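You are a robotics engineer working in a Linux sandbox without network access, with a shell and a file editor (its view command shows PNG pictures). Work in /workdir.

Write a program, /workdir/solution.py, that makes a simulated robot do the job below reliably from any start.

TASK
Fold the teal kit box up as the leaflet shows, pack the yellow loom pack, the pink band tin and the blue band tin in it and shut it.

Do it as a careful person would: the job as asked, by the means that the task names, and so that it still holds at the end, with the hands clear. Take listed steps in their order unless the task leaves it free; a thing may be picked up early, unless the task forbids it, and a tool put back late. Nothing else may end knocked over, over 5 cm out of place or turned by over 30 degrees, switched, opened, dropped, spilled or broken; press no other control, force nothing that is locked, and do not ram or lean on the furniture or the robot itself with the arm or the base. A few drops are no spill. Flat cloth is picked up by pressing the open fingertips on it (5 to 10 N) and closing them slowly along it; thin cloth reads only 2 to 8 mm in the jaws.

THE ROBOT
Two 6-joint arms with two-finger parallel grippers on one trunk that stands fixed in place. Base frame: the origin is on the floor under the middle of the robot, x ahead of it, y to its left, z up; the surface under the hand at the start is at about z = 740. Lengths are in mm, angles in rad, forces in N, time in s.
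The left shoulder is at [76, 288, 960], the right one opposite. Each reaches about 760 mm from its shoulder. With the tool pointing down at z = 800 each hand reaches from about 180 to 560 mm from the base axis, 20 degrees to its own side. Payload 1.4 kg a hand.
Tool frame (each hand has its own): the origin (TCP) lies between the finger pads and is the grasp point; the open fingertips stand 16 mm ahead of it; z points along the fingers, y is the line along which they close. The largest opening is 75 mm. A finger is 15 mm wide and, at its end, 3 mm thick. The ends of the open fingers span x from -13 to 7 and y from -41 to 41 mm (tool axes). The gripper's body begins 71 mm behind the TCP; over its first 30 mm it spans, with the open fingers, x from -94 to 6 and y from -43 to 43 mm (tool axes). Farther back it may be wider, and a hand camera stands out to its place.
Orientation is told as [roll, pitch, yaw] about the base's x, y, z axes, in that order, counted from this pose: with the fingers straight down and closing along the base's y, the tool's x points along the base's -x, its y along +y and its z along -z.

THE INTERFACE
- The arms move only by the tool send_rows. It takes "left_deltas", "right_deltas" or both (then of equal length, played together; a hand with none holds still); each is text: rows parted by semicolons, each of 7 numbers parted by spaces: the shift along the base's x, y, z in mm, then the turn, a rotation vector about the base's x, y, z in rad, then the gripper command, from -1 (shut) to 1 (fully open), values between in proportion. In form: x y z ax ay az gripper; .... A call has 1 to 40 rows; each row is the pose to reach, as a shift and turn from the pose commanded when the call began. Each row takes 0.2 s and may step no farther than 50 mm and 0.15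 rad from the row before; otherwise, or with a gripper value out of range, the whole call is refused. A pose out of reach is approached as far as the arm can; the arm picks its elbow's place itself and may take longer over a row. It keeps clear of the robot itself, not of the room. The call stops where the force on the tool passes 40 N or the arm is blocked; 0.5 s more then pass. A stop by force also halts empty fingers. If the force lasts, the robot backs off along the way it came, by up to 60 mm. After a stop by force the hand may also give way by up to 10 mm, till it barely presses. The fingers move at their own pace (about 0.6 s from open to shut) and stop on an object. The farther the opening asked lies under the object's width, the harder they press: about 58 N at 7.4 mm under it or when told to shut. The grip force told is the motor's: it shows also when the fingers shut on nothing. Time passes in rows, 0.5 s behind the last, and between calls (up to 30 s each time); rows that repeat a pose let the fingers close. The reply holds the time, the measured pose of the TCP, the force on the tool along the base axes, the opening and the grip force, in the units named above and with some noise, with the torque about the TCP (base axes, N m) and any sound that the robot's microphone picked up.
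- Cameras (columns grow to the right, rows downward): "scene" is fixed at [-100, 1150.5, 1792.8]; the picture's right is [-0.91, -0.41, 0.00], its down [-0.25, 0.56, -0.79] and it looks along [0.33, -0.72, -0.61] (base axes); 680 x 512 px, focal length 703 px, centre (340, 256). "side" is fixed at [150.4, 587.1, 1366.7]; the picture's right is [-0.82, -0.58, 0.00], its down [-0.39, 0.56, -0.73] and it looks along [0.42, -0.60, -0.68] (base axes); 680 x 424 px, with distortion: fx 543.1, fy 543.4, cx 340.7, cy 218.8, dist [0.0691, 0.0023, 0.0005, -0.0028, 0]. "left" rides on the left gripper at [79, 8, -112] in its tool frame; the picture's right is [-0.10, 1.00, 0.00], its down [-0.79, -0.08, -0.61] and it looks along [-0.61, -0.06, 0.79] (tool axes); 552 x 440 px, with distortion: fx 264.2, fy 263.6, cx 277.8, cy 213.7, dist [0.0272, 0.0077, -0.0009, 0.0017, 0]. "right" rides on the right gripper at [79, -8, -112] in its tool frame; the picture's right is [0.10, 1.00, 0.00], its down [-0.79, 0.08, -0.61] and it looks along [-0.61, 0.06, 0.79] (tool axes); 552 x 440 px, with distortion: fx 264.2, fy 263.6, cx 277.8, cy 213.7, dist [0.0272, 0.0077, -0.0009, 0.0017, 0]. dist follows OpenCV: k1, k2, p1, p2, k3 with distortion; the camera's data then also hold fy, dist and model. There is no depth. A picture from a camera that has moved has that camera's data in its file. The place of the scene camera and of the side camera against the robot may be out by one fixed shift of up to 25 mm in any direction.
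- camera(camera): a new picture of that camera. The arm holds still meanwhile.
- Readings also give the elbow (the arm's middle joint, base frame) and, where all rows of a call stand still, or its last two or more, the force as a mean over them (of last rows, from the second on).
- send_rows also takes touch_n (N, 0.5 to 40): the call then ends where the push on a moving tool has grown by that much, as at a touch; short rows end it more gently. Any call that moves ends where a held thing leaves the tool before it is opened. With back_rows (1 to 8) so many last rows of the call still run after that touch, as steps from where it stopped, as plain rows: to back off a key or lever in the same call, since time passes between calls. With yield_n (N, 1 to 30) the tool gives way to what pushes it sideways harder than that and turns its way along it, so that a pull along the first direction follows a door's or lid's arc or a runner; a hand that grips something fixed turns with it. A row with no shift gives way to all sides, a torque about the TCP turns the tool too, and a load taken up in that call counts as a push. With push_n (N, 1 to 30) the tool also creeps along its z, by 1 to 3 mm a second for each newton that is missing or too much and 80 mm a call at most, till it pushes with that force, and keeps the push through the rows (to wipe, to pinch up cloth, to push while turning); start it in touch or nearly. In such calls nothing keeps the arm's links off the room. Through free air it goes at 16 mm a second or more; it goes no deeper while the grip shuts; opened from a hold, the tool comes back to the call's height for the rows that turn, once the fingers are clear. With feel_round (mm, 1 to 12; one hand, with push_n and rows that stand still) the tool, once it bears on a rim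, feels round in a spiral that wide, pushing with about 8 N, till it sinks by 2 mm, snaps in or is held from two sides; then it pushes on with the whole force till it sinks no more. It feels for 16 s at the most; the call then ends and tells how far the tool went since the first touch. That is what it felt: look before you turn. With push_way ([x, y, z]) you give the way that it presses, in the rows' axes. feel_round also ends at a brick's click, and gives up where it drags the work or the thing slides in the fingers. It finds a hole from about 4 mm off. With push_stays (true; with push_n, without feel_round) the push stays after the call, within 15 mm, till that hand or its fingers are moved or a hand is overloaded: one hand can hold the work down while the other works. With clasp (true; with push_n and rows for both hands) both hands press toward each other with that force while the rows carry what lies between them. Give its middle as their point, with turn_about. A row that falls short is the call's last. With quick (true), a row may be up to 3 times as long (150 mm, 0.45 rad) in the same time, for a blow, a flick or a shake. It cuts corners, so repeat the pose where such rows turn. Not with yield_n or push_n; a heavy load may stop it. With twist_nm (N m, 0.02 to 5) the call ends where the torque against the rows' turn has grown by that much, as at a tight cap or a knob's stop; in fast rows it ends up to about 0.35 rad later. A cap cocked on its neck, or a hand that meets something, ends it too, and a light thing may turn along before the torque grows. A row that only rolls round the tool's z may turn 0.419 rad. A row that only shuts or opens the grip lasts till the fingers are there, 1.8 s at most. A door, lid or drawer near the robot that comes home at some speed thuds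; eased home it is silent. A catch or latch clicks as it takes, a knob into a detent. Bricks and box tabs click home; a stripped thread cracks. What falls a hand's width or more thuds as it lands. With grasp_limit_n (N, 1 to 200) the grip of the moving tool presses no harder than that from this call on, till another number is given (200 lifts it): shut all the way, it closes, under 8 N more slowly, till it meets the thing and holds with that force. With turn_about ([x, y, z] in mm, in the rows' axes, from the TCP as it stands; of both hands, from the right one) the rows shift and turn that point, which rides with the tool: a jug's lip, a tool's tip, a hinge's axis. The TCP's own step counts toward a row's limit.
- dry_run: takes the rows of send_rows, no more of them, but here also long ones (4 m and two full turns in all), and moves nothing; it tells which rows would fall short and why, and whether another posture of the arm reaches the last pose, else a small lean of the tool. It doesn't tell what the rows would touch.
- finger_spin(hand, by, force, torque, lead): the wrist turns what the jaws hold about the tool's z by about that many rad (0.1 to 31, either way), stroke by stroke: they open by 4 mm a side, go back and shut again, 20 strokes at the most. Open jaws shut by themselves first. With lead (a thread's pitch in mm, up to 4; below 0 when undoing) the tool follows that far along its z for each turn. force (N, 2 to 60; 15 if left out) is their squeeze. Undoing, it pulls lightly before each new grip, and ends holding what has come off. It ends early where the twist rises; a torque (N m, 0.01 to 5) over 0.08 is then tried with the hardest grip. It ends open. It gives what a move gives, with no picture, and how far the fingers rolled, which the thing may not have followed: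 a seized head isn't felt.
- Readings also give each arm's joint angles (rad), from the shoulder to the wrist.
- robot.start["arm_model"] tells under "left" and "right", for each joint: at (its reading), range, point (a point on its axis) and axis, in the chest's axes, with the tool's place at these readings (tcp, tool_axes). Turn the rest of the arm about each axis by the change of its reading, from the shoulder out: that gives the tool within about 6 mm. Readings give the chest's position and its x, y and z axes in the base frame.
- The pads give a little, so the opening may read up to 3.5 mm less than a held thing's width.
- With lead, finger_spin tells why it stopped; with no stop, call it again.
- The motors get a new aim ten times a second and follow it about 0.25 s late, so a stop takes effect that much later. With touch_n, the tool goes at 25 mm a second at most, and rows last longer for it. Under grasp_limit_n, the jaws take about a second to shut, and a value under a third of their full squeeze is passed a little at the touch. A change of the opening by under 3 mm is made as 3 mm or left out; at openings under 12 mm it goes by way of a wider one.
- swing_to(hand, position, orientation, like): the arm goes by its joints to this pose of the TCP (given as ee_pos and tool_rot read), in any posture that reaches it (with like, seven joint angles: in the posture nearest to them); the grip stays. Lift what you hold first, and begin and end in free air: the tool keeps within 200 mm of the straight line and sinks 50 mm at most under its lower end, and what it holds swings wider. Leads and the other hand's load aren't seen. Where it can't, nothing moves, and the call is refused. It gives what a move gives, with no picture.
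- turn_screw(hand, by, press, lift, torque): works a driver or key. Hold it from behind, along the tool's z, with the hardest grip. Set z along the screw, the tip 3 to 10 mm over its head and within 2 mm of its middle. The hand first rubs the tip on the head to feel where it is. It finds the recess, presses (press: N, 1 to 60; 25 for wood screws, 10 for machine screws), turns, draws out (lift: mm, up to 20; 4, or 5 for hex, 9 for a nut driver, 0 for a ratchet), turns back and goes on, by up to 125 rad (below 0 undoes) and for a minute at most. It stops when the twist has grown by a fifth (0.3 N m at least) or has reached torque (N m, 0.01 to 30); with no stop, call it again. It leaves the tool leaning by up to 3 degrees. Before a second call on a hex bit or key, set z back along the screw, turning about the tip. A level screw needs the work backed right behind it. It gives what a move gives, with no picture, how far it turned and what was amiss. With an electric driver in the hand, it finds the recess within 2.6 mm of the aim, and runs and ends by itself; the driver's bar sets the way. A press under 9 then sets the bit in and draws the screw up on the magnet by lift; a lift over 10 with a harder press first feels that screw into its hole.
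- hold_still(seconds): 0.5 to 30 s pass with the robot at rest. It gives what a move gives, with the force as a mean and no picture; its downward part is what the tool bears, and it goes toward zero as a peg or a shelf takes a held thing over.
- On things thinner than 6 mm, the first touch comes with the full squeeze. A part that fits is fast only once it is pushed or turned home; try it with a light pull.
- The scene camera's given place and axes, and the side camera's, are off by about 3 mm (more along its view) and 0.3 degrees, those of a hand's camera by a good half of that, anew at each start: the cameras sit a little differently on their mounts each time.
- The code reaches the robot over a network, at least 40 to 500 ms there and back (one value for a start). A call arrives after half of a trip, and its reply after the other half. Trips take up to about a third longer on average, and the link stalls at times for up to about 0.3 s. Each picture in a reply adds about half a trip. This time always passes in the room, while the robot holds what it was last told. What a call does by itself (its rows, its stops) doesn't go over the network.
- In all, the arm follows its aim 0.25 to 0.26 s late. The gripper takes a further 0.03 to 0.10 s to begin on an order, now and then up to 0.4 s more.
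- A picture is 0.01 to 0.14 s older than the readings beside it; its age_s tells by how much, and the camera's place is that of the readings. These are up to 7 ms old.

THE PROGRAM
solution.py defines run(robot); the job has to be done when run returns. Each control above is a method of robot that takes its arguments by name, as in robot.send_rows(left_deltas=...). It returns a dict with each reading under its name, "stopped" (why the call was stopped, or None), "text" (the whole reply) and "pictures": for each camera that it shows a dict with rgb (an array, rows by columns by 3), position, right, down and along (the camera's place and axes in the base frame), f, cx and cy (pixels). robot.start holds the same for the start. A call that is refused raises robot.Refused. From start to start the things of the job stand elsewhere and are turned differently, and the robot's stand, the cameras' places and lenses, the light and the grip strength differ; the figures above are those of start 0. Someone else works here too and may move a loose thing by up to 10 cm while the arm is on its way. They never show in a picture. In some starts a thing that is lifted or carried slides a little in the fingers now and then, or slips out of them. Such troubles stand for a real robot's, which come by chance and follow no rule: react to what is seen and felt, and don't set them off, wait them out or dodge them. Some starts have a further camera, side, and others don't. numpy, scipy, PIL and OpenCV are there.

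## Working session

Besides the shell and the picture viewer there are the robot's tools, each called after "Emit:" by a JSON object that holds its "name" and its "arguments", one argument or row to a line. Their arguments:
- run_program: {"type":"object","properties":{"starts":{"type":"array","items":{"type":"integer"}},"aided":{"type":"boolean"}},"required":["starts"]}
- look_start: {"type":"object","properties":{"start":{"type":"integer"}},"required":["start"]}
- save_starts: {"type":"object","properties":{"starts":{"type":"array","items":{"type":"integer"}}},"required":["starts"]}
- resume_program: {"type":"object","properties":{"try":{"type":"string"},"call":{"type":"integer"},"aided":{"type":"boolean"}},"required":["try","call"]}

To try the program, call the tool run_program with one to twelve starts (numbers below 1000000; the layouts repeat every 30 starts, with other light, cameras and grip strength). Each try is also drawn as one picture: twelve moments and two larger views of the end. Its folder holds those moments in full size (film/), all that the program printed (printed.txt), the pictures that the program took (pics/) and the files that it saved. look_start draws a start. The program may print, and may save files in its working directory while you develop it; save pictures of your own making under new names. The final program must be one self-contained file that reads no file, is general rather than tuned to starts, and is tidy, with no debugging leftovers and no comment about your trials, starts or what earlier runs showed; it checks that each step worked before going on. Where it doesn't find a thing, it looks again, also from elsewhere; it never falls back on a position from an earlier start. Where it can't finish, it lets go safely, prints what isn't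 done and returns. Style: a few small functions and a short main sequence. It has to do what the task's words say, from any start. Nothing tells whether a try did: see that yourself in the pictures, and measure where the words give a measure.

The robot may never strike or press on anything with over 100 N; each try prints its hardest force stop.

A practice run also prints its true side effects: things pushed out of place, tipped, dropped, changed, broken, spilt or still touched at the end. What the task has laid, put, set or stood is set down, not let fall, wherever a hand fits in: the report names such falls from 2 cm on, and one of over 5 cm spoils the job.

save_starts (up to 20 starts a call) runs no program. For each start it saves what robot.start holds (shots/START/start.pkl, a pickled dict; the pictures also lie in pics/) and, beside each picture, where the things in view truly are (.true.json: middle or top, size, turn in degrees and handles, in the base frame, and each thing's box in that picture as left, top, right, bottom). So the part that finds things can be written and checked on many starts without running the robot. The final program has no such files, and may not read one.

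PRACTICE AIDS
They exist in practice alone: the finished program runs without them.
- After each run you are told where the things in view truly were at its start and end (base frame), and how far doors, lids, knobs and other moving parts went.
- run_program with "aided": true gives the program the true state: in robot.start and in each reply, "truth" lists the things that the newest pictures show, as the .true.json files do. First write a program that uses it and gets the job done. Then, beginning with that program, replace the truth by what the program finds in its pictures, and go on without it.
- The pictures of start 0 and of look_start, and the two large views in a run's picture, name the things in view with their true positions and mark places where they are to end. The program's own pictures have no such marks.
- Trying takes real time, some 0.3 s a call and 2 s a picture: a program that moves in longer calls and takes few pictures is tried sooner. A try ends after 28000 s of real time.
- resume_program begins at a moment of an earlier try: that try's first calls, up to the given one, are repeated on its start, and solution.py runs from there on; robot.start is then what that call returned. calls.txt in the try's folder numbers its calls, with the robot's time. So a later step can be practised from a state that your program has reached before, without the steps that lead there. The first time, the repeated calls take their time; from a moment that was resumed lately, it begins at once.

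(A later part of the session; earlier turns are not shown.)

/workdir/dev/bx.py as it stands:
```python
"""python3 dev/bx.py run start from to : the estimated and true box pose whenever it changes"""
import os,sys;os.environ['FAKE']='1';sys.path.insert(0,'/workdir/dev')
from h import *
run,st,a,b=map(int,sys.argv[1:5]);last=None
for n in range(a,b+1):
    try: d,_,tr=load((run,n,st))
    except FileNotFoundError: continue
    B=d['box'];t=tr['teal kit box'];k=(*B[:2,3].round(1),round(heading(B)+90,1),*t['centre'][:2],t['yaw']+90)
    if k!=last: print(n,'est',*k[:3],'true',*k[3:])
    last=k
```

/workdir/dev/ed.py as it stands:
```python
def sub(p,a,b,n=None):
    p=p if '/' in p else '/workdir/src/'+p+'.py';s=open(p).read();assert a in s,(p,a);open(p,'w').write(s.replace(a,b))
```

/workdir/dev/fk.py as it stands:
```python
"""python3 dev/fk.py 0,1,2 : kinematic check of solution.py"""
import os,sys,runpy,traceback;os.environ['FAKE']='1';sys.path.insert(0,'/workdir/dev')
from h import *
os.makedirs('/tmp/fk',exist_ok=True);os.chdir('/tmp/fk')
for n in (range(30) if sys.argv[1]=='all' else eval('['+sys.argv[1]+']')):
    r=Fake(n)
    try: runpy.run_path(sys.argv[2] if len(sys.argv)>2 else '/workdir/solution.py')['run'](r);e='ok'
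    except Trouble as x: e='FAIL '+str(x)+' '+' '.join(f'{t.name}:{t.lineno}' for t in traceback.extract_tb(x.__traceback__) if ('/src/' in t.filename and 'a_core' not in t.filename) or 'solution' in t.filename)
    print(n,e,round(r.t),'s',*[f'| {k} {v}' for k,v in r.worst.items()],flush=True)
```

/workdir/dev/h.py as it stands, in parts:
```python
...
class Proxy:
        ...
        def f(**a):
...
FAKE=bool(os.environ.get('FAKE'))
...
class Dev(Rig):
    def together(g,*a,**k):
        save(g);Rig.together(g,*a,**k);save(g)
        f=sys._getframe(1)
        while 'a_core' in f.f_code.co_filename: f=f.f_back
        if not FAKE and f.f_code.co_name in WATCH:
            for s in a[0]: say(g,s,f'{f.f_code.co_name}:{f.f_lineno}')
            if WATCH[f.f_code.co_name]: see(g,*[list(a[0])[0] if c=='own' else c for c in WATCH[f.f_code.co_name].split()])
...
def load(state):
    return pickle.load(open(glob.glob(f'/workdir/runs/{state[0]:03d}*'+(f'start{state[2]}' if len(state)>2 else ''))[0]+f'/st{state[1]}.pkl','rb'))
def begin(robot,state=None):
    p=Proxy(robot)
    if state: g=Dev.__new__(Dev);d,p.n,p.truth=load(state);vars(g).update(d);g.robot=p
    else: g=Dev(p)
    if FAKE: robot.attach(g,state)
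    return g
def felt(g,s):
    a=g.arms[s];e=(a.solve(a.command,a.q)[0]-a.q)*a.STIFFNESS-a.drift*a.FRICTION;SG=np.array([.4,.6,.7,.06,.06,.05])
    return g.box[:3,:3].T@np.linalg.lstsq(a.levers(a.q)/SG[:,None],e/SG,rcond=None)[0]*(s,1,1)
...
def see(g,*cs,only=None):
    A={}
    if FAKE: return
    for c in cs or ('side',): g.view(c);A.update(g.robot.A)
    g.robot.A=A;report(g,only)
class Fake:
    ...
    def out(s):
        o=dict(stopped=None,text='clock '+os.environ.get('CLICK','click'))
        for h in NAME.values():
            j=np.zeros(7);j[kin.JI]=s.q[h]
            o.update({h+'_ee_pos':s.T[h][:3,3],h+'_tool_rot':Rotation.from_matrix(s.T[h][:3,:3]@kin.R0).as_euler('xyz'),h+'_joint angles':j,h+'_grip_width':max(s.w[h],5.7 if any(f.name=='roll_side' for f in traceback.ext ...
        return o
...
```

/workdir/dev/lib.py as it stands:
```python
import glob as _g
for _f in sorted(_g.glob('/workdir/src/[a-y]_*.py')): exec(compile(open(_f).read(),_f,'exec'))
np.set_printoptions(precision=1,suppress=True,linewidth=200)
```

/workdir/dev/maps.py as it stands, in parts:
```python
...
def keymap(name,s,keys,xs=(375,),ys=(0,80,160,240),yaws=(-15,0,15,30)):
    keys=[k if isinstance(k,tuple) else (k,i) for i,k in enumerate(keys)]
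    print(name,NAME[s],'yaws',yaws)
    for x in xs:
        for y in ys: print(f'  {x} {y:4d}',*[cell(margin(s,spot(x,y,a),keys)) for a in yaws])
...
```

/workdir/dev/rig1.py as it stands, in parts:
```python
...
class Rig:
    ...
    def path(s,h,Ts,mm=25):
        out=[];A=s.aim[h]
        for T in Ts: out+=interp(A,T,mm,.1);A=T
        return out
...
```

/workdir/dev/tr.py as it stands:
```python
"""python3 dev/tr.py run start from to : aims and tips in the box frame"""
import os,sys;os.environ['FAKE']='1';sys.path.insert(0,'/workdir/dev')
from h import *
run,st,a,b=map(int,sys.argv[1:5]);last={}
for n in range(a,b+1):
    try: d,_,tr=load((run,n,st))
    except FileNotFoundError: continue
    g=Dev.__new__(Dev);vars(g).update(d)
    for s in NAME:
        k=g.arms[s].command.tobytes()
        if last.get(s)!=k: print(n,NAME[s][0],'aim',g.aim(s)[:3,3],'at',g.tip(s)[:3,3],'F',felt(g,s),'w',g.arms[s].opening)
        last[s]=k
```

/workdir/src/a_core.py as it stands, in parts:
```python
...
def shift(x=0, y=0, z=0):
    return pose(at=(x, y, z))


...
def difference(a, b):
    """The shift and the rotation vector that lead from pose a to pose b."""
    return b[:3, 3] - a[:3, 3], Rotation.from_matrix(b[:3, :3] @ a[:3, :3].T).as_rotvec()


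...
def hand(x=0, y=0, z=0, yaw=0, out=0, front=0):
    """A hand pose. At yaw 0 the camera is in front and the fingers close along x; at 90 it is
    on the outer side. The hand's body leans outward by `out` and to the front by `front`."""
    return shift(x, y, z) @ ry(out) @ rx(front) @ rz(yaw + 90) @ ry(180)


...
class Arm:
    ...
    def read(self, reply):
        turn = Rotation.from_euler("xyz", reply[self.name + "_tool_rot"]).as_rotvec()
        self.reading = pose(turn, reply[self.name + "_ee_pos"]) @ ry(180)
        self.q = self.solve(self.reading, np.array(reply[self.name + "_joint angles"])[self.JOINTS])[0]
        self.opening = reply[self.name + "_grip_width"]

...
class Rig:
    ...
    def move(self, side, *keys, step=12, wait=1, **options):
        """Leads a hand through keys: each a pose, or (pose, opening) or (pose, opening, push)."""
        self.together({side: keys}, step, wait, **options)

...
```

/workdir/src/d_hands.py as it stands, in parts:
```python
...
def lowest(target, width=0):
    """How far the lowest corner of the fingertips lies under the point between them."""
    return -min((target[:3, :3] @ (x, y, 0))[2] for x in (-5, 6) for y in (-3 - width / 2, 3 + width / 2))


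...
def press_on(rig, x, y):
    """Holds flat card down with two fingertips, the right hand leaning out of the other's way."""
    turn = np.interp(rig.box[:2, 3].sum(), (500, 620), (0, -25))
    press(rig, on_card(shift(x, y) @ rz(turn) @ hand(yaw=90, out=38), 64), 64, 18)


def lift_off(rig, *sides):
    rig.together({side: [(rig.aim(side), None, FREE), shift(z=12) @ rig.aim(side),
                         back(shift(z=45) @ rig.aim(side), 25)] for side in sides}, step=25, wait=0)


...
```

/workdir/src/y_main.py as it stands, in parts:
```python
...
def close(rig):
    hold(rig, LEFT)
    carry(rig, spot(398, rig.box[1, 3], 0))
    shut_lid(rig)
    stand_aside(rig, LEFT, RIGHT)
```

```bash
cd /workdir && python3 - <<'E'
import sys;sys.path.insert(0,'dev')
from ed import sub
s=open('dev/h.py').read()
s+='''
def main(f):
    """prints go to log.txt; only lines printed with out() and the result reach the reply"""
    def run(robot):
        if FAKE: return f(robot)
        import time
        sys.stdout=open('log.txt','w',buffering=1)
        try: f(robot);e='finished'
        except Exception as x:
            traceback.print_exc(file=sys.stdout)
            e=f'{type(x).__name__} {x} '+' '.join(f'{t.name}:{t.lineno}' for t in traceback.extract_tb(x.__traceback__) if ('/src/' in t.filename and 'a_core' not in t.filename) or 'solution' in t.filename)
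        sys.stdout.close();sys.stdout=sys.__stdout__;print(e)
    return run
'''
open('dev/h.py','w').write(s)
E
cat > /tmp/tilt.py <<'E'
import os,sys;os.environ['FAKE']='1';sys.path.insert(0,'/workdir/dev')
from h import *
for run,st,ns in ((102,20,(121,123,131,133,164,166,174,176)),(102,27,(124,126,167,169,177,179)),(102,0,(124,126,167,169,177,179)),(102,21,(90,92,133,135,143,145)),(102,35,(93,95,136,138,146,148)),(102,44,(101,103,144,146,154,156))):
    for n in ns:
        d,_,tr=load((run,n,st));g=Dev.__new__(Dev);vars(g).update(d);T=g.tip(LEFT);z=-T[:3,2]
        print(st,n,'tip',T[:3,3],'out %.1f front %.1f'%(np.degrees(z[0]),-np.degrees(z[1])),'F',felt(g,LEFT),'outer z %.1f'%(T@shift(0,-27.5))[2,3])
E
python3 /tmp/tilt.py; for s in 0 35 21; do python3 dev/bx.py 102 $s 150 260 | tail -3; done
```

```text
20 121 tip [100.9 163.8   3.4] out 3.6 front 5.9 F [-0.4  0.2 -3.2] outer z 1.7
20 123 tip [ 88.1 164.2   4.2] out 4.5 front 5.7 F [-9.6  0.4 -2.3] outer z 2.0
20 131 tip [100.5 163.7   3.2] out 3.8 front 5.8 F [-0.4  0.3 -3.2] outer z 1.4
20 133 tip [ 88.1 163.3   4.1] out 4.5 front 5.8 F [-6.6  0.3 -2.3] outer z 1.9
20 164 tip [111.5 -70.2   3.4] out 4.1 front 5.6 F [-0.3  0.3 -4.4] outer z 1.5
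20 166 tip [ 99.4 -69.2   4.1] out 5.0 front 5.8 F [-9.2  0.3 -2. ] outer z 1.7
20 174 tip [110.6 -70.    3.3] out 4.1 front 6.1 F [-0.2 -0.  -3.8] outer z 1.4
20 176 tip [ 99.4 -69.7   3.8] out 4.7 front 5.7 F [-6.5  0.3 -2.4] outer z 1.6
27 124 tip [ 99.2 164.    4.7] out 3.9 front 6.0 F [-0.1  0.2 -3.2] outer z 2.8
27 126 tip [ 88.1 164.2   5. ] out 4.5 front 6.0 F [-9.4  0.  -1.9] outer z 2.8
27 167 tip [111.2 -70.6   2.7] out 4.2 front 5.8 F [-0.1  0.1 -3.5] outer z 0.7
27 169 tip [ 99.4 -70.8   3.6] out 5.8 front 5.5 F [-8.4  0.4 -2.2] outer z 0.8
27 177 tip [110.  -70.3   3.3] out 4.3 front 5.9 F [-0.1  0.1 -4. ] outer z 1.3
27 179 tip [ 99.4 -70.1   4. ] out 5.1 front 5.7 F [-5.9  0.3 -2.1] outer z 1.5
0 124 tip [100.4 162.9   2.2] out 4.0 front 5.9 F [-0.1  0.  -2.5] outer z 0.3
0 126 tip [ 88.1 162.3   3.1] out 4.8 front 5.5 F [-9.1  0.4 -2.2] outer z 0.8
0 167 tip [111.4 -71.7   1.8] out 3.6 front 5.8 F [-0.2  0.1 -2.2] outer z 0.1
0 169 tip [ 99.4 -70.1   2.6] out 5.3 front 5.5 F [-8.8  0.5 -2.1] outer z 0.1
0 177 tip [110.4 -72.7   1.8] out 3.9 front 5.5 F [ 0.   0.2 -2.1] outer z -0.1
0 179 tip [ 99.4 -72.    2.1] out 4.3 front 5.5 F [-6.6  0.4 -2.2] outer z -0.0
21 90 tip [ 98.6 164.2   2.8] out 4.0 front 6.1 F [ 0.   0.  -2.4] outer z 0.9
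21 92 tip [ 88.1 164.4   3.4] out 4.9 front 6.2 F [-9.2 -0.2 -2.1] outer z 1.0
21 133 tip [111.1 -72.4   1.1] out 4.0 front 5.6 F [-0.   0.1 -1.4] outer z -0.8
21 135 tip [ 99.4 -72.3   1.5] out 5.0 front 5.6 F [-9.   0.2 -2.2] outer z -0.9
21 143 tip [110.4 -71.6   1.2] out 4.2 front 5.8 F [ 0.1 -0.  -1.4] outer z -0.8
21 145 tip [ 99.4 -71.7   1.1] out 4.3 front 5.8 F [-6.6  0.  -1.7] outer z -1.0
35 93 tip [ 99.9 163.3   4.4] out 3.9 front 5.9 F [-0.1  0.1 -3.1] outer z 2.5
35 95 tip [ 88.1 162.4   5.3] out 4.4 front 5.8 F [-9.4  0.1 -2.2] outer z 3.2
35 136 tip [111.9 -71.9   2.7] out 3.7 front 5.9 F [-0.3  0.  -3.3] outer z 0.9
35 138 tip [ 99.4 -71.2   3.6] out 5.2 front 5.7 F [-8.7  0.3 -1.9] outer z 1.1
35 146 tip [111.  -71.4   2.6] out 4.0 front 5.9 F [-0.1  0.1 -3.1] outer z 0.7
35 148 tip [ 99.4 -71.2   3.4] out 4.7 front 5.7 F [-6.3  0.3 -2.6] outer z 1.2
44 101 tip [ 98.1 164.9   4.9] out 3.9 front 5.9 F [-0.   0.4 -3.3] outer z 3.0
44 103 tip [ 88.1 164.8   6. ] out 4.6 front 6.0 F [-9.4  0.2 -2.3] outer z 3.8
44 144 tip [111.5 -71.1   2.5] out 3.7 front 5.8 F [-0.3  0.2 -3.2] outer z 0.7
44 146 tip [ 99.4 -69.2   3.6] out 5.6 front 5.8 F [-8.5  0.3 -2.2] outer z 1.0
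44 154 tip [110.5 -71.    2.5] out 4.0 front 5.9 F [ 0.   0.1 -3.1] outer z 0.5
44 156 tip [ 99.4 -70.4   3. ] out 4.4 front 5.8 F [-6.6  0.2 -2.3] outer z 0.8
220 est 375.3 129.2 10.6 true 380.0 131.0 11.0
235 est 375.3 129.2 10.6 true 384.0 133.0 10.0
248 est 375.3 129.2 10.6 true 385.0 134.0 10.0
234 est 415.4 146.5 6.8 true 409.0 153.0 10.0
237 est 403.6 135.2 14.7 true 402.0 135.0 15.0
252 est 403.6 135.2 14.7 true 409.0 139.0 15.0
235 est 385.0 175.0 10.0 true 390.0 182.0 11.0
249 est 388.0 177.1 10.7 true 390.0 182.0 11.0
257 est 390.0 117.0 0.0 true 390.0 182.0 11.0
```

```bash
cd /workdir && cat > dev/fliptest.py <<'E'
import sys;sys.path.insert(0,'/workdir/dev')
from h import *
def trial(g,crease=83.3,y=-70,length=46.5,out=4,front=6,w=55,down=2,F=7,yaw=0,top=11,step=4,up=1.1,wait=1):
    turned = hand(yaw=yaw,out=out, front=front)
    def pad(reach, height):
        return shift(crease + reach, y, height + lowest(turned)) @ turned @ shift(0, w/2)
    def felt_(): return (g.tip(LEFT)@shift(0,-w/2))[[0, 2], 3]-(crease,lowest(turned))
    def arc(angle, force):
        a=up*angle/top;push = (-force * cos(angle) - a * sin(angle), 0, a * cos(angle) - force * sin(angle))
        return pad(length * cos(angle), table + length * sin(angle)), None, push
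    def lead(*keys,step=4,wait=1): g.together({LEFT:keys,RIGHT:[(g.aim(RIGHT),None,(k[2][0]/2,0,-18)) for k in keys]},step,wait)
    g.move(LEFT, (pad(length + 10, 12), w, FREE), step=20, wait=0)
    g.move(LEFT, pad(length + 9, 1), (pad(length + 8, -1), None, (0, 0, -down)), step=4)
    a=felt_();table=a[1]
    lead((pad(length, table), None, (-2, 0, -down)),(pad(length, table), None, (-F, 0, -down)),wait=wait);b=felt_()
    lead(arc(0, F), arc(top,F), step=step);c=felt_()
    lead((pad(length+2, 14), None, FREE), step=12,wait=0)
    ok=c[0]>b[0]-7
    print(dict(y=y,out=out,front=front,w=w,down=down,F=F,yaw=yaw,step=step),a,b,c,'HELD' if ok else '')
    return ok
E
cat > solution.py <<'E'
import sys;sys.path.insert(0,'/workdir/dev')
from h import *
from fliptest import trial
@main
def run(robot):
    g=begin(robot,(102,160,20))
    for k in (dict(),dict(out=8),dict(out=1,w=20),dict(out=-3,w=0),dict(front=0),dict(front=12),dict(down=5),dict(F=4),dict(y=-76),dict(out=14),dict(yaw=15),dict(yaw=-15),dict(step=1.5),dict(step=10),dict()):
        trial(g,**k)
    see(g,'scene',LEFT)
E
python3 dev/fk.py 20
```

```text
{'y': -70, 'out': 4, 'front': 6, 'w': 55, 'down': 2, 'F': 7, 'yaw': 0, 'step': 4} [54.5 -1. ] [46.5 -1. ] [45.7  7.9] HELD
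{'y': -70, 'out': 8, 'front': 6, 'w': 55, 'down': 2, 'F': 7, 'yaw': 0, 'step': 4} [54.5 -1. ] [46.5 -1. ] [45.7  7.9] HELD
{'y': -70, 'out': 1, 'front': 6, 'w': 20, 'down': 2, 'F': 7, 'yaw': 0, 'step': 4} [54.5 -1. ] [46.5 -1. ] [45.7  7.9] HELD
{'y': -70, 'out': -3, 'front': 6, 'w': 0, 'down': 2, 'F': 7, 'yaw': 0, 'step': 4} [54.5 -1. ] [46.5 -1. ] [45.7  7.9] HELD
{'y': -70, 'out': 4, 'front': 0, 'w': 55, 'down': 2, 'F': 7, 'yaw': 0, 'step': 4} [54.5 -1. ] [46.5 -1. ] [45.7  7.9] HELD
{'y': -70, 'out': 4, 'front': 12, 'w': 55, 'down': 2, 'F': 7, 'yaw': 0, 'step': 4} [54.5 -1. ] [46.5 -1. ] [45.7  7.9] HELD
{'y': -70, 'out': 4, 'front': 6, 'w': 55, 'down': 5, 'F': 7, 'yaw': 0, 'step': 4} [54.5 -1. ] [46.5 -1. ] [45.7  7.9] HELD
{'y': -70, 'out': 4, 'front': 6, 'w': 55, 'down': 2, 'F': 4, 'yaw': 0, 'step': 4} [54.5 -1. ] [46.5 -1. ] [45.7  7.9] HELD
{'y': -76, 'out': 4, 'front': 6, 'w': 55, 'down': 2, 'F': 7, 'yaw': 0, 'step': 4} [54.5 -1. ] [46.5 -1. ] [45.7  7.9] HELD
{'y': -70, 'out': 14, 'front': 6, 'w': 55, 'down': 2, 'F': 7, 'yaw': 0, 'step': 4} [54.5 -1. ] [46.5 -1. ] [45.7  7.9] HELD
{'y': -70, 'out': 4, 'front': 6, 'w': 55, 'down': 2, 'F': 7, 'yaw': 15, 'step': 4} [54.5 -1. ] [46.5 -1. ] [45.7  7.9] HELD
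{'y': -70, 'out': 4, 'front': 6, 'w': 55, 'down': 2, 'F': 7, 'yaw': -15, 'step': 4} [54.5 -1. ] [46.5 -1. ] [45.7  7.9] HELD
{'y': -70, 'out': 4, 'front': 6, 'w': 55, 'down': 2, 'F': 7, 'yaw': 0, 'step': 1.5} [54.5 -1. ] [46.5 -1. ] [45.6  7.9] HELD
{'y': -70, 'out': 4, 'front': 6, 'w': 55, 'down': 2, 'F': 7, 'yaw': 0, 'step': 10} [54.5 -1. ] [46.5 -1. ] [45.6  7.9] HELD
{'y': -70, 'out': 4, 'front': 6, 'w': 55, 'down': 2, 'F': 7, 'yaw': 0, 'step': 4} [54.5 -1. ] [46.5 -1. ] [45.7  7.9] HELD
20 ok 117 s
```

Emit:
{"name": "resume_program", "arguments": {
  "try": "102_start20",
  "call": 160,
  "aided": true
}}

```text
start 20: the program ran to its end; ended at 343 s after 152 calls; force stops 0; side effects: kit box is still touched; picture: runs/103_start20/film.png
truly, at the start (base frame, mm): teal kit box middle [298.0, 108.0, 741.0], turned -56.0 degrees; yellow loom pack middle [430.0, -170.0, 758.0], turned -65.0 degrees; teal kit box inside top [301.0, 110.0, 742.0], turned -56.0 degrees; pink band tin middle [294.0, -234.0, 757.0], turned -65.0 degrees; blue band tin middle [362.0, -202.0, 757.0], turned -65.0 degrees; teal kit box front wall middle [235.0, 65.0, 741.0], turned to 0.0 degrees (shut 90.0, open 0.0); teal kit box right front ear middle [295.0, -21.0, 741.0], turned to -0.0 degrees (shut 90.0, open 0.0); teal kit box right outer wall middle [360.0, 16.0, 741.0], turned to -0.0 degrees (shut 90.0, open 0.0); party goods board middle [362.0, -202.0, 744.0], turned -65.0 degrees; teal kit box right wall top middle [375.0, -7.0, 741.0], turned to -0.0 degrees (shut 90.0, open 0.0); teal kit box right inner wall middle [390.0, -29.0, 741.0], turned to -0.0 degrees (shut 90.0, open 0.0); teal kit box back wall middle [361.0, 150.0, 741.0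], turned to -0.0 degrees (shut 90.0, open 0.0); teal kit box left front ear middle [177.0, 153.0, 741.0], turned to -0.0 degrees (shut 90.0, open 0.0); teal kit box right back ear middle [418.0, 62.0, 741.0], turned to 0.0 degrees (shut 90.0, open 0.0); teal kit box left outer wall middle [236.0, 200.0, 741.0], turned to -0.0 degrees (shut 90.0, open 0.0); teal kit box left wall top middle [220.0, 222.0, 741.0], turned to -0.0 degrees (shut 90.0, open 0.0)
truly, at the end (base frame, mm): teal kit box middle [383.0, 102.0, 741.0], turned -83.0 degrees; yellow loom pack middle [430.0, -170.0, 758.0], turned -65.0 degrees; teal kit box inside top [387.0, 103.0, 742.0], turned -83.0 degrees; pink band tin middle [294.0, -234.0, 757.0], turned -65.0 degrees; blue band tin middle [362.0, -202.0, 757.0], turned -65.0 degrees; teal kit box left front ear middle [297.0, 198.0, 741.0], turned to 0.0 degrees (shut 90.0, open 0.0); teal kit box right outer wall middle [395.0, -8.0, 741.0], turned to 0.2 degrees (shut 90.0, open 0.0); teal kit box left outer wall middle [370.0, 213.0, 741.0], turned to -0.0 degrees (shut 90.0, open 0.0); teal kit box right wall top middle [399.0, -35.0, 741.0], turned to 0.0 degrees (shut 90.0, open 0.0); teal kit box left wall top middle [367.0, 240.0, 741.0], turned to 0.1 degrees (shut 90.0, open 0.0); teal kit box right front ear middle [321.0, -11.0, 741.0], turned to 0.1 degrees (shut 90.0, open 0.0); teal kit box right back ear middle [465.0, 6.0, 754.0], turned to 0.1 degrees (shut 90.0, open 0.0); teal kit box left inner wall middle [364.0, 266.0, 741.0], turned to 0.0 degrees (shut 90.0, open 0.0); teal kit box right inner wall middle [402.0, -61.0, 741.0], turned to -0.0 degrees (shut 90.0, open 0.0); teal kit box front wall middle [307.0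, 94.0, 741.0], turned to 0.0 degrees (shut 90.0, open 0.0); teal kit box back wall middle [454.0, 111.0, 755.0], turned to 33.9 degrees (shut 90.0, open 0.0)
truly, parts that move: teal kit box front wall turns from 90 (shut) to 0 (open) degrees: 0 at the start, 0 to 1.4 on the way, 0 at the end; teal kit box right front ear turns from 90 (shut) to 0 (open) degrees: -0 at the start, -0 to 0.1 on the way, 0.1 at the end; teal kit box right outer wall turns from 90 (shut) to 0 (open) degrees: -0 at the start, -0 to 0.2 on the way, 0.2 at the end; teal kit box right wall top turns from 90 (shut) to 0 (open) degrees: -0 at the start, -0 to -0 on the way, 0 at the end; teal kit box right inner wall turns from 90 (shut) to 0 (open) degrees: -0 at the start, -0 to -0 on the way, -0 at the end; teal kit box back wall turns from 90 (shut) to 0 (open) degrees: -0 at the start, -0 to 79.9 on the way, 33.9 at the end; teal kit box left front ear turns from 90 (shut) to 0 (open) degrees: -0 at the start, -0 to 11.5 on the way, 0 at the end; teal kit box right back ear turns from 90 (shut) to 0 (open) degrees: 0 at the start, 0 to 0.1 on the way, 0.1 at the end
finished
```

```bash
cd /workdir && cat $(ls -d runs/* | tail -1)/log.txt
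```

```text
{'y': -70, 'out': 4, 'front': 6, 'w': 55, 'down': 2, 'F': 7, 'yaw': 0, 'step': 4} [56.   0.7] [42.7  0.8] [14.9 13.5] 
{'y': -70, 'out': 8, 'front': 6, 'w': 55, 'down': 2, 'F': 7, 'yaw': 0, 'step': 4} [55.3  0.6] [42.7  1. ] [15.3 14.9] 
{'y': -70, 'out': 1, 'front': 6, 'w': 20, 'down': 2, 'F': 7, 'yaw': 0, 'step': 4} [55.9  1.7] [43.   2.3] [15.7 15.3] 
{'y': -70, 'out': -3, 'front': 6, 'w': 0, 'down': 2, 'F': 7, 'yaw': 0, 'step': 4} [55.2  0.6] [45.8  0.6] [16.1 14.1] 
{'y': -70, 'out': 4, 'front': 0, 'w': 55, 'down': 2, 'F': 7, 'yaw': 0, 'step': 4} [55.1  0.9] [42.8  1. ] [42.1 10.4] HELD
{'y': -70, 'out': 4, 'front': 12, 'w': 55, 'down': 2, 'F': 7, 'yaw': 0, 'step': 4} [55.5  0.6] [43.   0.8] [42.3  9.2] HELD
{'y': -70, 'out': 4, 'front': 6, 'w': 55, 'down': 5, 'F': 7, 'yaw': 0, 'step': 4} [55.8  0.2] [44.6  0.6] [13.6 14.6] 
{'y': -70, 'out': 4, 'front': 6, 'w': 55, 'down': 2, 'F': 4, 'yaw': 0, 'step': 4} [55.   0.7] [43.9  0.7] [28.5 11.8] 
{'y': -76, 'out': 4, 'front': 6, 'w': 55, 'down': 2, 'F': 7, 'yaw': 0, 'step': 4} [55.   0.5] [43.   0.8] [15.9 14.2] 
{'y': -70, 'out': 14, 'front': 6, 'w': 55, 'down': 2, 'F': 7, 'yaw': 0, 'step': 4} [55.3  0.5] [42.9  1.1] [19.6 15.9] 
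{'y': -70, 'out': 4, 'front': 6, 'w': 55, 'down': 2, 'F': 7, 'yaw': 15, 'step': 4} [55.8  0.4] [42.4  0.8] [ 9.9 14.2] 
{'y': -70, 'out': 4, 'front': 6, 'w': 55, 'down': 2, 'F': 7, 'yaw': -15, 'step': 4} [55.1  0.5] [43.2  0.8] [42.7  9.2] HELD
{'y': -70, 'out': 4, 'front': 6, 'w': 55, 'down': 2, 'F': 7, 'yaw': 0, 'step': 1.5} [57.2  0.7] [42.2  0.9] [14.8 13.7] 
{'y': -70, 'out': 4, 'front': 6, 'w': 55, 'down': 2, 'F': 7, 'yaw': 0, 'step': 10} [56.6  0.5] [42.2  0.9] [15.8 15.8] 
{'y': -70, 'out': 4, 'front': 6, 'w': 55, 'down': 2, 'F': 7, 'yaw': 0, 'step': 4} [56.4  0.5] [42.1  0.6] [41.2  9.1] HELD
[312] box [ 4. -3.  0.] 2 tilt 0 bw=34
```

```bash
cd /workdir && sed -i 's/up=1.1,wait=1)/up=1.1,wait=1,N=18)/; s/(k\[2\]\[0\]\/2,0,-18)/(k[2][0]\/2,0,-N)/; s/print(dict(y=y,out=out,front=front,w=w,down=down,F=F,yaw=yaw,step=step)/print(dict(out=out,front=front,F=F,yaw=yaw,N=N)/' dev/fliptest.py && cat > solution.py <<'E'
import sys;sys.path.insert(0,'/workdir/dev')
from h import *
from fliptest import trial
@main
def run(robot):
    g=begin(robot,(102,160,20))
    for i in range(3): trial(g,N=9,F=6)
    for i in range(3): trial(g,front=0)
    for i in range(3): trial(g,front=13)
    for i in range(3): trial(g,yaw=-15)
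    for x,y in ((60,15),(125,0)):
        lift_off(g,RIGHT);press_on(g,x,y);print(x,y)
        for i in range(3): trial(g)
    see(g,'scene',LEFT)
E
python3 dev/fk.py 20 | tail -1
```

```text
20 ok 153 s
```

Emit:
{"name": "resume_program", "arguments": {
  "try": "102_start20",
  "call": 160,
  "aided": true
}}

```text
start 20: the program ran to its end; ended at 384 s after 194 calls; force stops 0; side effects: kit box right side is still touched; picture: runs/104_start20/film.png
truly, at the start (base frame, mm): teal kit box middle [298.0, 108.0, 741.0], turned -56.0 degrees; yellow loom pack middle [430.0, -170.0, 758.0], turned -65.0 degrees; teal kit box inside top [301.0, 110.0, 742.0], turned -56.0 degrees; pink band tin middle [294.0, -234.0, 757.0], turned -65.0 degrees; blue band tin middle [362.0, -202.0, 757.0], turned -65.0 degrees; teal kit box front wall middle [235.0, 65.0, 741.0], turned to 0.0 degrees (shut 90.0, open 0.0); teal kit box right front ear middle [295.0, -21.0, 741.0], turned to -0.0 degrees (shut 90.0, open 0.0); teal kit box right outer wall middle [360.0, 16.0, 741.0], turned to -0.0 degrees (shut 90.0, open 0.0); party goods board middle [362.0, -202.0, 744.0], turned -65.0 degrees; teal kit box right wall top middle [375.0, -7.0, 741.0], turned to -0.0 degrees (shut 90.0, open 0.0); teal kit box right inner wall middle [390.0, -29.0, 741.0], turned to -0.0 degrees (shut 90.0, open 0.0); teal kit box back wall middle [361.0, 150.0, 741.0], turned to -0.0 degrees (shut 90.0, open 0.0); teal kit box left front ear middle [177.0, 153.0, 741.0], turned to -0.0 degrees (shut 90.0, open 0.0); teal kit box right back ear middle [418.0, 62.0, 741.0], turned to 0.0 degrees (shut 90.0, open 0.0); teal kit box left outer wall middle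 [236.0, 200.0, 741.0], turned to -0.0 degrees (shut 90.0, open 0.0); teal kit box left wall top middle [220.0, 222.0, 741.0], turned to -0.0 degrees (shut 90.0, open 0.0)
truly, at the end (base frame, mm): teal kit box middle [384.0, 102.0, 741.0], turned -82.0 degrees; yellow loom pack middle [430.0, -170.0, 758.0], turned -65.0 degrees; teal kit box inside top [388.0, 102.0, 742.0], turned -82.0 degrees; pink band tin middle [294.0, -234.0, 757.0], turned -65.0 degrees; blue band tin middle [362.0, -202.0, 757.0], turned -65.0 degrees; teal kit box right wall top middle [403.0, -35.0, 741.0], turned to 0.5 degrees (shut 90.0, open 0.0); teal kit box right outer wall middle [399.0, -8.0, 741.0], turned to -0.0 degrees (shut 90.0, open 0.0); teal kit box left front ear middle [295.0, 195.0, 742.0], turned to 2.1 degrees (shut 90.0, open 0.0); teal kit box right inner wall middle [407.0, -62.0, 741.0], turned to -0.0 degrees (shut 90.0, open 0.0); teal kit box left outer wall middle [368.0, 212.0, 741.0], turned to 0.1 degrees (shut 90.0, open 0.0); teal kit box left wall top middle [364.0, 239.0, 741.0], turned to 0.0 degrees (shut 90.0, open 0.0); teal kit box right front ear middle [325.0, -13.0, 742.0], turned to 1.4 degrees (shut 90.0, open 0.0); teal kit box right back ear middle [469.0, 7.0, 753.0], turned to 0.1 degrees (shut 90.0, open 0.0); teal kit box left inner wall middle [360.0, 265.0, 741.0], turned to -0.0 degrees (shut 90.0, open 0.0); teal kit box front wall middle [309.0, 91.0, 741.0], turned to 0.0 degrees (shut 90.0, open 0.0); teal kit box left back ear middle [439.0, 216.0, 753.0], turned to -0.0 degrees (shut 90.0, open 0.0)
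truly, parts that move: teal kit box front wall turns from 90 (shut) to 0 (open) degrees: 0 at the start, 0 to 1.3 on the way, 0 at the end; teal kit box right front ear turns from 90 (shut) to 0 (open) degrees: -0 at the start, -0 to 1.4 on the way, 1.4 at the end; teal kit box right outer wall turns from 90 (shut) to 0 (open) degrees: -0 at the start, -0 to 0.2 on the way, -0 at the end; teal kit box right wall top turns from 90 (shut) to 0 (open) degrees: -0 at the start, -0 to 0.5 on the way, 0.5 at the end; teal kit box right inner wall turns from 90 (shut) to 0 (open) degrees: -0 at the start, -0 to -0 on the way, -0 at the end; teal kit box back wall turns from 90 (shut) to 0 (open) degrees: -0 at the start, -0 to 34.5 on the way, 32.2 at the end; teal kit box left front ear turns from 90 (shut) to 0 (open) degrees: -0 at the start, -0 to 13.8 on the way, 2.1 at the end; teal kit box right back ear turns from 90 (shut) to 0 (open) degrees: 0 at the start, 0 to 0.1 on the way, 0.1 at the end
finished
```

```bash
cd /workdir && cat $(ls -d runs/* | tail -1)/log.txt
```

```text
{'out': 4, 'front': 6, 'F': 6, 'yaw': 0, 'N': 9} [55.7  0.6] [42.9  0.8] [19.3 12.4] 
{'out': 4, 'front': 6, 'F': 6, 'yaw': 0, 'N': 9} [56.   0.5] [42.2  0.5] [19.6 12.7] 
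{'out': 4, 'front': 6, 'F': 6, 'yaw': 0, 'N': 9} [55.5  0.5] [42.   1.1] [19.7 13.1] 
{'out': 4, 'front': 0, 'F': 7, 'yaw': 0, 'N': 18} [55.1  0.7] [41.1  0.9] [39.7  9.3] HELD
{'out': 4, 'front': 0, 'F': 7, 'yaw': 0, 'N': 18} [55.5  0.8] [41.1  0.9] [40.1  9.9] HELD
{'out': 4, 'front': 0, 'F': 7, 'yaw': 0, 'N': 18} [55.6  0.7] [40.7  0.8] [39.9 10.4] HELD
{'out': 4, 'front': 13, 'F': 7, 'yaw': 0, 'N': 18} [56.5  0.4] [40.7  0.9] [13.1 15.5] 
{'out': 4, 'front': 13, 'F': 7, 'yaw': 0, 'N': 18} [55.3  0.6] [40.6  0.9] [14.1 14.7] 
{'out': 4, 'front': 13, 'F': 7, 'yaw': 0, 'N': 18} [56.8  0.4] [40.8  1.1] [10.3 16.8] 
{'out': 4, 'front': 6, 'F': 7, 'yaw': -15, 'N': 18} [55.9  0.6] [41.9  1. ] [40.9 10.4] HELD
{'out': 4, 'front': 6, 'F': 7, 'yaw': -15, 'N': 18} [55.8  0.7] [41.6  1.2] [40.5 10.7] HELD
{'out': 4, 'front': 6, 'F': 7, 'yaw': -15, 'N': 18} [55.3  0.4] [41.3  1. ] [40.8  9.7] HELD
60 15
{'out': 4, 'front': 6, 'F': 7, 'yaw': 0, 'N': 18} [57.5  0.6] [39.2  0.9] [15.  13.3] 
{'out': 4, 'front': 6, 'F': 7, 'yaw': 0, 'N': 18} [55.9  0.8] [39.  1.] [38.   9.3] HELD
{'out': 4, 'front': 6, 'F': 7, 'yaw': 0, 'N': 18} [56.1  0.5] [39.6  0.9] [20.6  9.5] 
125 0
{'out': 4, 'front': 6, 'F': 7, 'yaw': 0, 'N': 18} [56.7  0.7] [39.3  0.7] [38.6  8.6] HELD
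{'out': 4, 'front': 6, 'F': 7, 'yaw': 0, 'N': 18} [57.7  0.8] [39.2  0.9] [38.  10.9] HELD
{'out': 4, 'front': 6, 'F': 7, 'yaw': 0, 'N': 18} [55.5  0.5] [39.2  0.8] [38.8  8.3] HELD
[354] box [ 4. -2.  0.] 3 tilt 0 
```

```bash
cd /workdir && cat > /tmp/t2.py <<'E'
import os,sys;os.environ['FAKE']='1';sys.path.insert(0,'/workdir/dev')
from h import *
for run,st,a,b in ((102,44,171,194),(102,35,211,234),(102,21,160,183)):
    last={}
    for n in range(a,b):
        try: d,_,tr=load((run,n,st))
        except FileNotFoundError: continue
        g=Dev.__new__(Dev);vars(g).update(d)
        T=g.tip(RIGHT);print(st,n,'R',T[:3,3],'yaw %.1f'%np.degrees(difference(g.aim(RIGHT),T)[1][2]),'| L',g.aim(LEFT)[:3,3],g.tip(LEFT)[:3,3],felt(g,LEFT))
E
python3 /tmp/t2.py; python3 dev/tr.py 102 21 186 216 | cut -c1-110;  python3 dev/tr.py 102 35 237 266 | cut -c1-110; C='[380,100,770.]' R=200 python3 dev/pm.py 102:0:235 102:0:248 102:35:265
```

```text
44 171 R [ 72.4 -14.9  66.7] yaw -0.3 | L [112.9 -59.1  74.2] [112.5 -59.2  74. ] [0.1 0.3 0.3]
44 173 R [154.8  -0.8  15.8] yaw 0.0 | L [112.9 -59.1  74.2] [112.5 -59.2  74. ] [0.1 0.3 0.3]
44 175 R [156.4  -2.9   2.9] yaw -0.4 | L [112.9 -59.1  74.2] [112.6 -59.1  74.1] [0.  0.3 0.2]
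44 177 R [156.4  -2.9   2.9] yaw -0.4 | L [150. 112.  14.] [150.9 113.1  14.5] [-0.2 -0.1 -0.1]
44 179 R [156.4  -2.9   2.9] yaw -0.4 | L [64. 46. 62.] [64.  46.1 59.8] [ 0.6 -2.1  0.8]
44 181 R [156.4  -2.9   2.9] yaw -0.5 | L [64. 11. 13.] [61.6  9.1 23.3] [ -1.2  -3.3 -14.8]
44 183 R [156.4  -2.9   2.9] yaw -0.4 | L [64. 11. 13.] [61.7  8.5 22.3] [ -1.   -3.5 -15.2]
44 185 R [156.4  -2.9   2.9] yaw -0.4 | L [64. 11. 13.] [61.7  7.5 21. ] [ -0.9  -3.7 -15.1]
44 187 R [156.4  -2.9   2.9] yaw -0.4 | L [64. 11. 13.] [61.8  7.1 19.7] [ -0.7  -3.9 -15.4]
44 189 R [156.4  -2.9   2.9] yaw -0.4 | L [64. 11. 13.] [61.7  6.4 18. ] [ -0.4  -4.  -15.1]
44 191 R [156.1  -3.1   2.9] yaw -0.4 | L [160.  85.  45.] [159.5  84.4  44.1] [0.2 0.2 0.6]
44 193 R [170.6  -4.2  68. ] yaw 0.0 | L [160.  85.  45.] [159.3  84.3  44. ] [0.3 0.1 0.6]
35 211 R [ 67.5 -15.9  67.5] yaw 0.1 | L [112.9 -59.1  74.2] [113.1 -59.6  74.3] [ 0.  -0.2 -0. ]
35 213 R [153.7   0.7  17.5] yaw -0.1 | L [112.9 -59.1  74.2] [113.2 -59.5  74.4] [-0.  -0.2 -0.1]
35 215 R [157.4  -2.1   3.6] yaw -0.3 | L [112.9 -59.1  74.2] [113.1 -59.4  74.5] [-0.  -0.2 -0.2]
35 217 R [157.4  -2.1   3.6] yaw -0.4 | L [150. 112.  14.] [151.5 114.4  15.5] [-0.4 -0.1 -0.5]
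35 219 R [157.3  -2.2   3.6] yaw -0.4 | L [64. 46. 62.] [65.5 46.7 60.8] [-0.3 -1.7  0.1]
35 221 R [157.3  -2.1   3.6] yaw -0.3 | L [64. 11. 13.] [63.8 11.5 22.4] [ -1.4  -3.7 -13.3]
35 223 R [157.3  -2.2   3.6] yaw -0.3 | L [64. 11. 13.] [64.  11.  21.2] [ -1.3  -3.8 -13.7]
35 225 R [157.2  -2.2   3.6] yaw -0.3 | L [64. 11. 13.] [63.9 10.  19.6] [ -1.1  -3.9 -13.6]
35 227 R [157.2  -2.2   3.6] yaw -0.3 | L [64. 11. 13.] [63.9  9.3 18.3] [ -1.   -4.  -13.8]
35 229 R [157.2  -2.2   3.6] yaw -0.3 | L [64. 11. 13.] [64.   8.3 16.9] [ -0.7  -4.2 -14.1]
35 231 R [157.2  -2.2   3.6] yaw -0.3 | L [160.  85.  45.] [160.3  84.3  44.2] [-0.1  0.4  0.1]
35 233 R [170.8  -3.5  68.2] yaw 0.0 | L [160.  85.  45.] [160.1  84.1  44.1] [-0.   0.5 -0. ]
21 160 R [ 74.5 -16.1  66.8] yaw 0.2 | L [112.9 -59.1  74.2] [112.9 -59.9  74.3] [0.1 0.3 0.1]
21 162 R [155.    0.1  15.8] yaw 0.1 | L [112.9 -59.1  74.2] [113.  -59.8  74.3] [0.1 0.3 0.1]
21 164 R [158.   -1.3   2.9] yaw -0.3 | L [112.9 -59.1  74.2] [113.2 -59.6  74.5] [-0.   0.2 -0.1]
21 166 R [158.   -1.3   2.9] yaw -0.3 | L [150. 112.  14.] [150.4 112.5  13.8] [-0.  -0.2  0. ]
21 168 R [158.   -1.4   2.9] yaw -0.4 | L [64. 46. 62.] [65.  46.7 60.4] [ 0.  -2.1  0.7]
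21 170 R [157.7  -1.4   2.9] yaw -0.1 | L [64. 11. 13.] [61.7 17.7 19.7] [ -0.4  -4.4 -12. ]
21 172 R [157.7  -1.5   2.9] yaw -0.1 | L [64. 11. 13.] [62.  16.9 18.6] [ -0.2  -4.6 -12.4]
21 174 R [157.7  -1.5   2.9] yaw -0.1 | L [64. 11. 13.] [61.8 16.2 17.4] [ -0.   -4.9 -12.3]
21 176 R [157.6  -1.5   2.9] yaw -0.1 | L [64. 11. 13.] [62.2 15.  16. ] [  0.   -4.9 -12.4]
21 178 R [157.6  -1.5   2.9] yaw -0.1 | L [64. 11. 13.] [62.1 14.3 15. ] [  0.2  -5.1 -12.8]
21 180 R [157.6  -1.6   2.9] yaw -0.1 | L [160.  85.  45.] [160.4  82.9  43.4] [-0.1 -0.1 -0. ]
21 182 R [170.4  -6.4  68. ] yaw -0.0 | L [160.  85.  45.] [160.1  82.7  43.3] [-0.  -0.1  0. ]
186 l aim [ 87.1 -12.  165. ] at [ 88.  -12.7 164.7] F [ 0.1  0.1 -0.1] w 0.0
186 r aim [163.7  -6.4  68.9] at [164.7  -7.2  67.7] F [-0.   0.2 -0. ] w 64.0
188 r aim [56.   9.  16.5] at [56.6  8.4 17.5] F [-0.2  0.4 -0.5] w 44.2
190 r aim [56.   9.   4.5] at [56.3  6.8  3.6] F [ -0.1   0.7 -14.2] w 44.2
192 l aim [ 53.1 -93.6  10. ] at [ 51.9 -94.2  10.4] F [ 0.2 -0.2 -0.4] w 36.3
194 l aim [ 51.  -33.1  35.2] at [ 49.4 -50.4  35.6] F [-1.6  5.4 -5. ] w 36.6
196 l aim [ 50. -51.  33.] at [ 47.3 -48.3  35.6] F [ 0.3 -0.2 -0.9] w 1.7
198 l aim [ 50. -51.  33.] at [ 49.3 -50.   34.1] F [ -0.1   0.1 -15.3] w 1.3
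200 r aim [56.  -7.7 68.1] at [57.9 -7.3 66.1] F [ 0.4 -0.6  0.8] w 44.2
203 r aim [114. 100.  14.] at [114.4 101.2  16.2] F [-0.  -0.2 -0.5] w 0.0
205 r aim [47. 38.  9.] at [47.4 42.7 15. ] F [-0.7  1.4 -1.1] w 0.0
207 r aim [65. -0. 65.] at [65.4 -0.4 63.6] F [ 0.1 -0.3  0.4] w 0.0
209 r aim [112. -95.  22.] at [112.8 -95.3  22.5] F [-0.3  0.1 -0.6] w 0.0
211 r aim [ 42. -35.  22.] at [ 47.4 -31.9  22.9] F [-1.  -1.6 -1.3] w 0.0
213 r aim [ 70. -15.  75.] at [ 71.  -18.3  70.7] F [0.2 0.2 0.8] w 0.0
216 r aim [205.  -4.   8.] at [204.8  -2.6  13.6] F [-1.6  1.2 -2. ] w 0.0
237 l aim [ 94.6 -20.4 165. ] at [ 94.6 -20.  165.5] F [-0.1 -0.1 -0.3] w 0.0
237 r aim [159.9 -12.5  68.9] at [160.5 -11.6  70.4] F [-0.3  0.4 -0.7] w 64.0
239 r aim [56.   9.  16.5] at [56.5  9.1 17.4] F [ 0.1 -0.2 -0.4] w 43.2
241 r aim [56.   9.   4.5] at [56.1  6.1  4. ] F [  0.    0.7 -15.5] w 43.2
243 l aim [ 53.1 -93.6  10. ] at [ 53.  -94.1  10.8] F [-1.7  1.1 -3.2] w 36.0
245 l aim [ 51.  -33.1  35.2] at [ 48.3 -30.7  38.1] F [-0.2  2.7 -1.6] w 36.4
247 l aim [ 50. -51.  33.] at [ 47.4 -45.2  36.5] F [-0.4 -0.3 -0.8] w 1.6
249 l aim [ 50. -51.  33.] at [ 49.8 -46.8  34. ] F [ -0.4  -0.1 -14.8] w 1.6
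251 r aim [56.  -7.7 68.1] at [55.7 -7.8 67. ] F [ 0.  -0.2  0.4] w 43.2
254 r aim [114. 100.  14.] at [113.4 101.5  15.9] F [ 0.1 -0.1 -0.3] w 0.0
256 r aim [47. 38.  9.] at [48.3 42.5 12.5] F [-0.2  0.8 -0.3] w 0.0
258 r aim [65.  0. 65.] at [65.7 -1.9 62.8] F [ 0.2 -0.   0.2] w 0.0
260 r aim [112. -95.  22.] at [111.3 -95.1  22.6] F [-0.1  0.2 -0.1] w 0.0
262 r aim [ 42. -35.  22.] at [ 53.7 -25.8  21.9] F [-2.  -2.  -1.6] w 0.0
264 r aim [ 70. -15.  75.] at [ 70.1 -13.6  75. ] F [ 0. -0.  0.] w 0.0
```

View /workdir/pics/a.png

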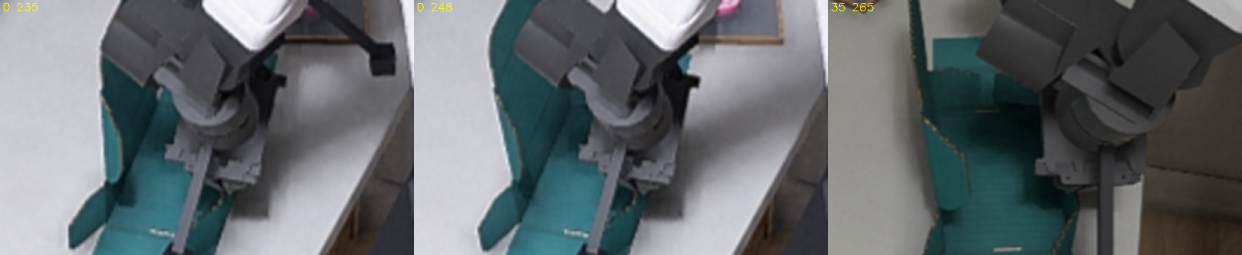

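```bash
cd /workdir && cat > /tmp/m1.py <<'E'
import sys;sys.path.insert(0,'/workdir/dev')
from maps import *
for yaw in (70,80,90):
    keymap(f'ear yaw{yaw}',RIGHT,[hand(49,-25,22,yaw,36,10),hand(42,-35,22,yaw,36,6)],xs=(380,),ys=(80,160,235),yaws=(0,6,12))
for fr in (0,3):
    t=hand(yaw=-12,out=4,front=fr)
    keymap(f'wing front{fr}',LEFT,[shift(128,168,50)@t@shift(0,27.5),shift(128,168,2)@t@shift(0,27.5),shift(90,168,32)@t@shift(0,27.5)],xs=(280,330,370),ys=(0,100,200),yaws=(3,9,15))
    keymap(f'ear front{fr}',LEFT,[shift(140,-68,50)@t@shift(0,27.5),shift(128,-68,2)@t@shift(0,27.5),shift(95,-68,35)@t@shift(0,27.5)],xs=(380,),ys=(80,160,235),yaws=(3,9,15))
for fr in (12,8):
    keymap(f'grip front{fr}',LEFT,[shift(0,-51)@rx(-w)@shift(0,51)@hand(83.3,-77,22,0,6,fr) for w in (0,22,44)],xs=(380,390),ys=(80,160,235),yaws=(3,9,15))
E
python3 /tmp/m1.py
```

```text
ear yaw70 right yaws (0, 6, 12)
  380   80   58(3:0  )       61(3:0  )       60(5:1  )    
  380  160   71(5:1  )       67(5:1  )       64(5:1  )    
  380  235   62(2:1  )       61(2:1  )       59(2:1  )    
ear yaw80 right yaws (0, 6, 12)
  380   80   57(3:0  )       59(3:0  )       61(5:1  )    
  380  160   72(5:1  )       68(5:1  )       64(5:1  )    
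  380  235   63(2:1  )       62(2:1  )       61(2:1  )    
ear yaw90 right yaws (0, 6, 12)
  380   80   55(3:0  )       58(3:0  )       61(3:0  )    
  380  160   72(5:1  )       68(5:1  )       64(5:1  )    
  380  235   64(2:1  )       63(2:1  )       62(2:1  )    
wing front0 left yaws (3, 9, 15)
  280    0   33(4:2  )       37(4:2  )       41(4:2  )    
  280  100   37(4:0  )       40(4:0  )       43(4:0  )    
  280  200   36(4:0  )       38(4:0  )       41(4:0  )    
  330    0   18(4:2  )       25(4:2  )       31(4:2  )    
  330  100   27(4:0  )       31(4:0  )       35(4:0  )    
  330  200   26(4:0  )       30(4:0  )       33(4:0  )    
  370    0  -99(x:0  )      -99(x:2  )       19(4:2  )    
  370  100    9(4:2  )       20(4:2  )       26(4:2  )    
  370  200   12(4:0  )       19(4:0  )       24(4:0  )    
ear front0 left yaws (3, 9, 15)
  380   80   50(3:1  )       47(3:1  )       44(3:1  )    
  380  160   46(3:1  )       43(3:1  )       40(3:1  )    
  380  235   48(3:1  )       44(3:1  )       41(3:1  )    
wing front3 left yaws (3, 9, 15)
  280    0   38(4:2  )       41(4:2  )       45(4:2  )    
  280  100   41(4:0  )       44(4:0  )       47(4:0  )    
  280  200   41(4:0  )       43(4:0  )       45(4:0  )    
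  330    0   25(4:2  )       31(4:2  )       36(4:2  )    
  330  100   32(4:0  )       36(4:0  )       40(4:0  )    
  330  200   32(4:0  )       35(4:0  )       38(4:0  )    
  370    0  -99(x:0  )       15(4:2  )       26(4:2  )    
  370  100   21(4:0  )       27(4:0  )       32(4:0  )    
  370  200   21(4:0  )       26(4:0  )       30(4:0  )    
ear front3 left yaws (3, 9, 15)
  380   80   47(3:1  )       44(3:1  )       41(3:1  )    
  380  160   43(3:1  )       39(3:1  )       37(3:1  )    
  380  235   44(3:1  )       41(3:1  )       37(3:1  )    
grip front12 left yaws (3, 9, 15)
  380   80   17(4:2  )       21(4:2  )       26(4:2  )b24 
  380  160   18(4:2  )       21(4:2  )       24(4:2  )b24 
  380  235   16(4:2  )       19(4:2  )       21(4:2  )b24 
  390   80   15(4:2  )       19(4:2  )       24(4:2  )    
  390  160   16(4:2  )       19(4:2  )       22(4:2  )    
  390  235   14(4:2  )       17(4:2  )       19(4:2  )    
grip front8 left yaws (3, 9, 15)
  380   80   12(4:2  )       17(4:2  )       21(4:2  )    
  380  160   13(4:2  )       16(4:2  )       20(4:2  )    
  380  235   11(4:2  )       14(4:2  )       17(4:2  )    
  390   80   10(4:2  )       15(4:2  )       19(4:2  )    
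  390  160   11(4:2  )       14(4:2  )       18(4:2  )    
  390  235    9(4:2  )       12(4:2  )       15(4:2  )    
```

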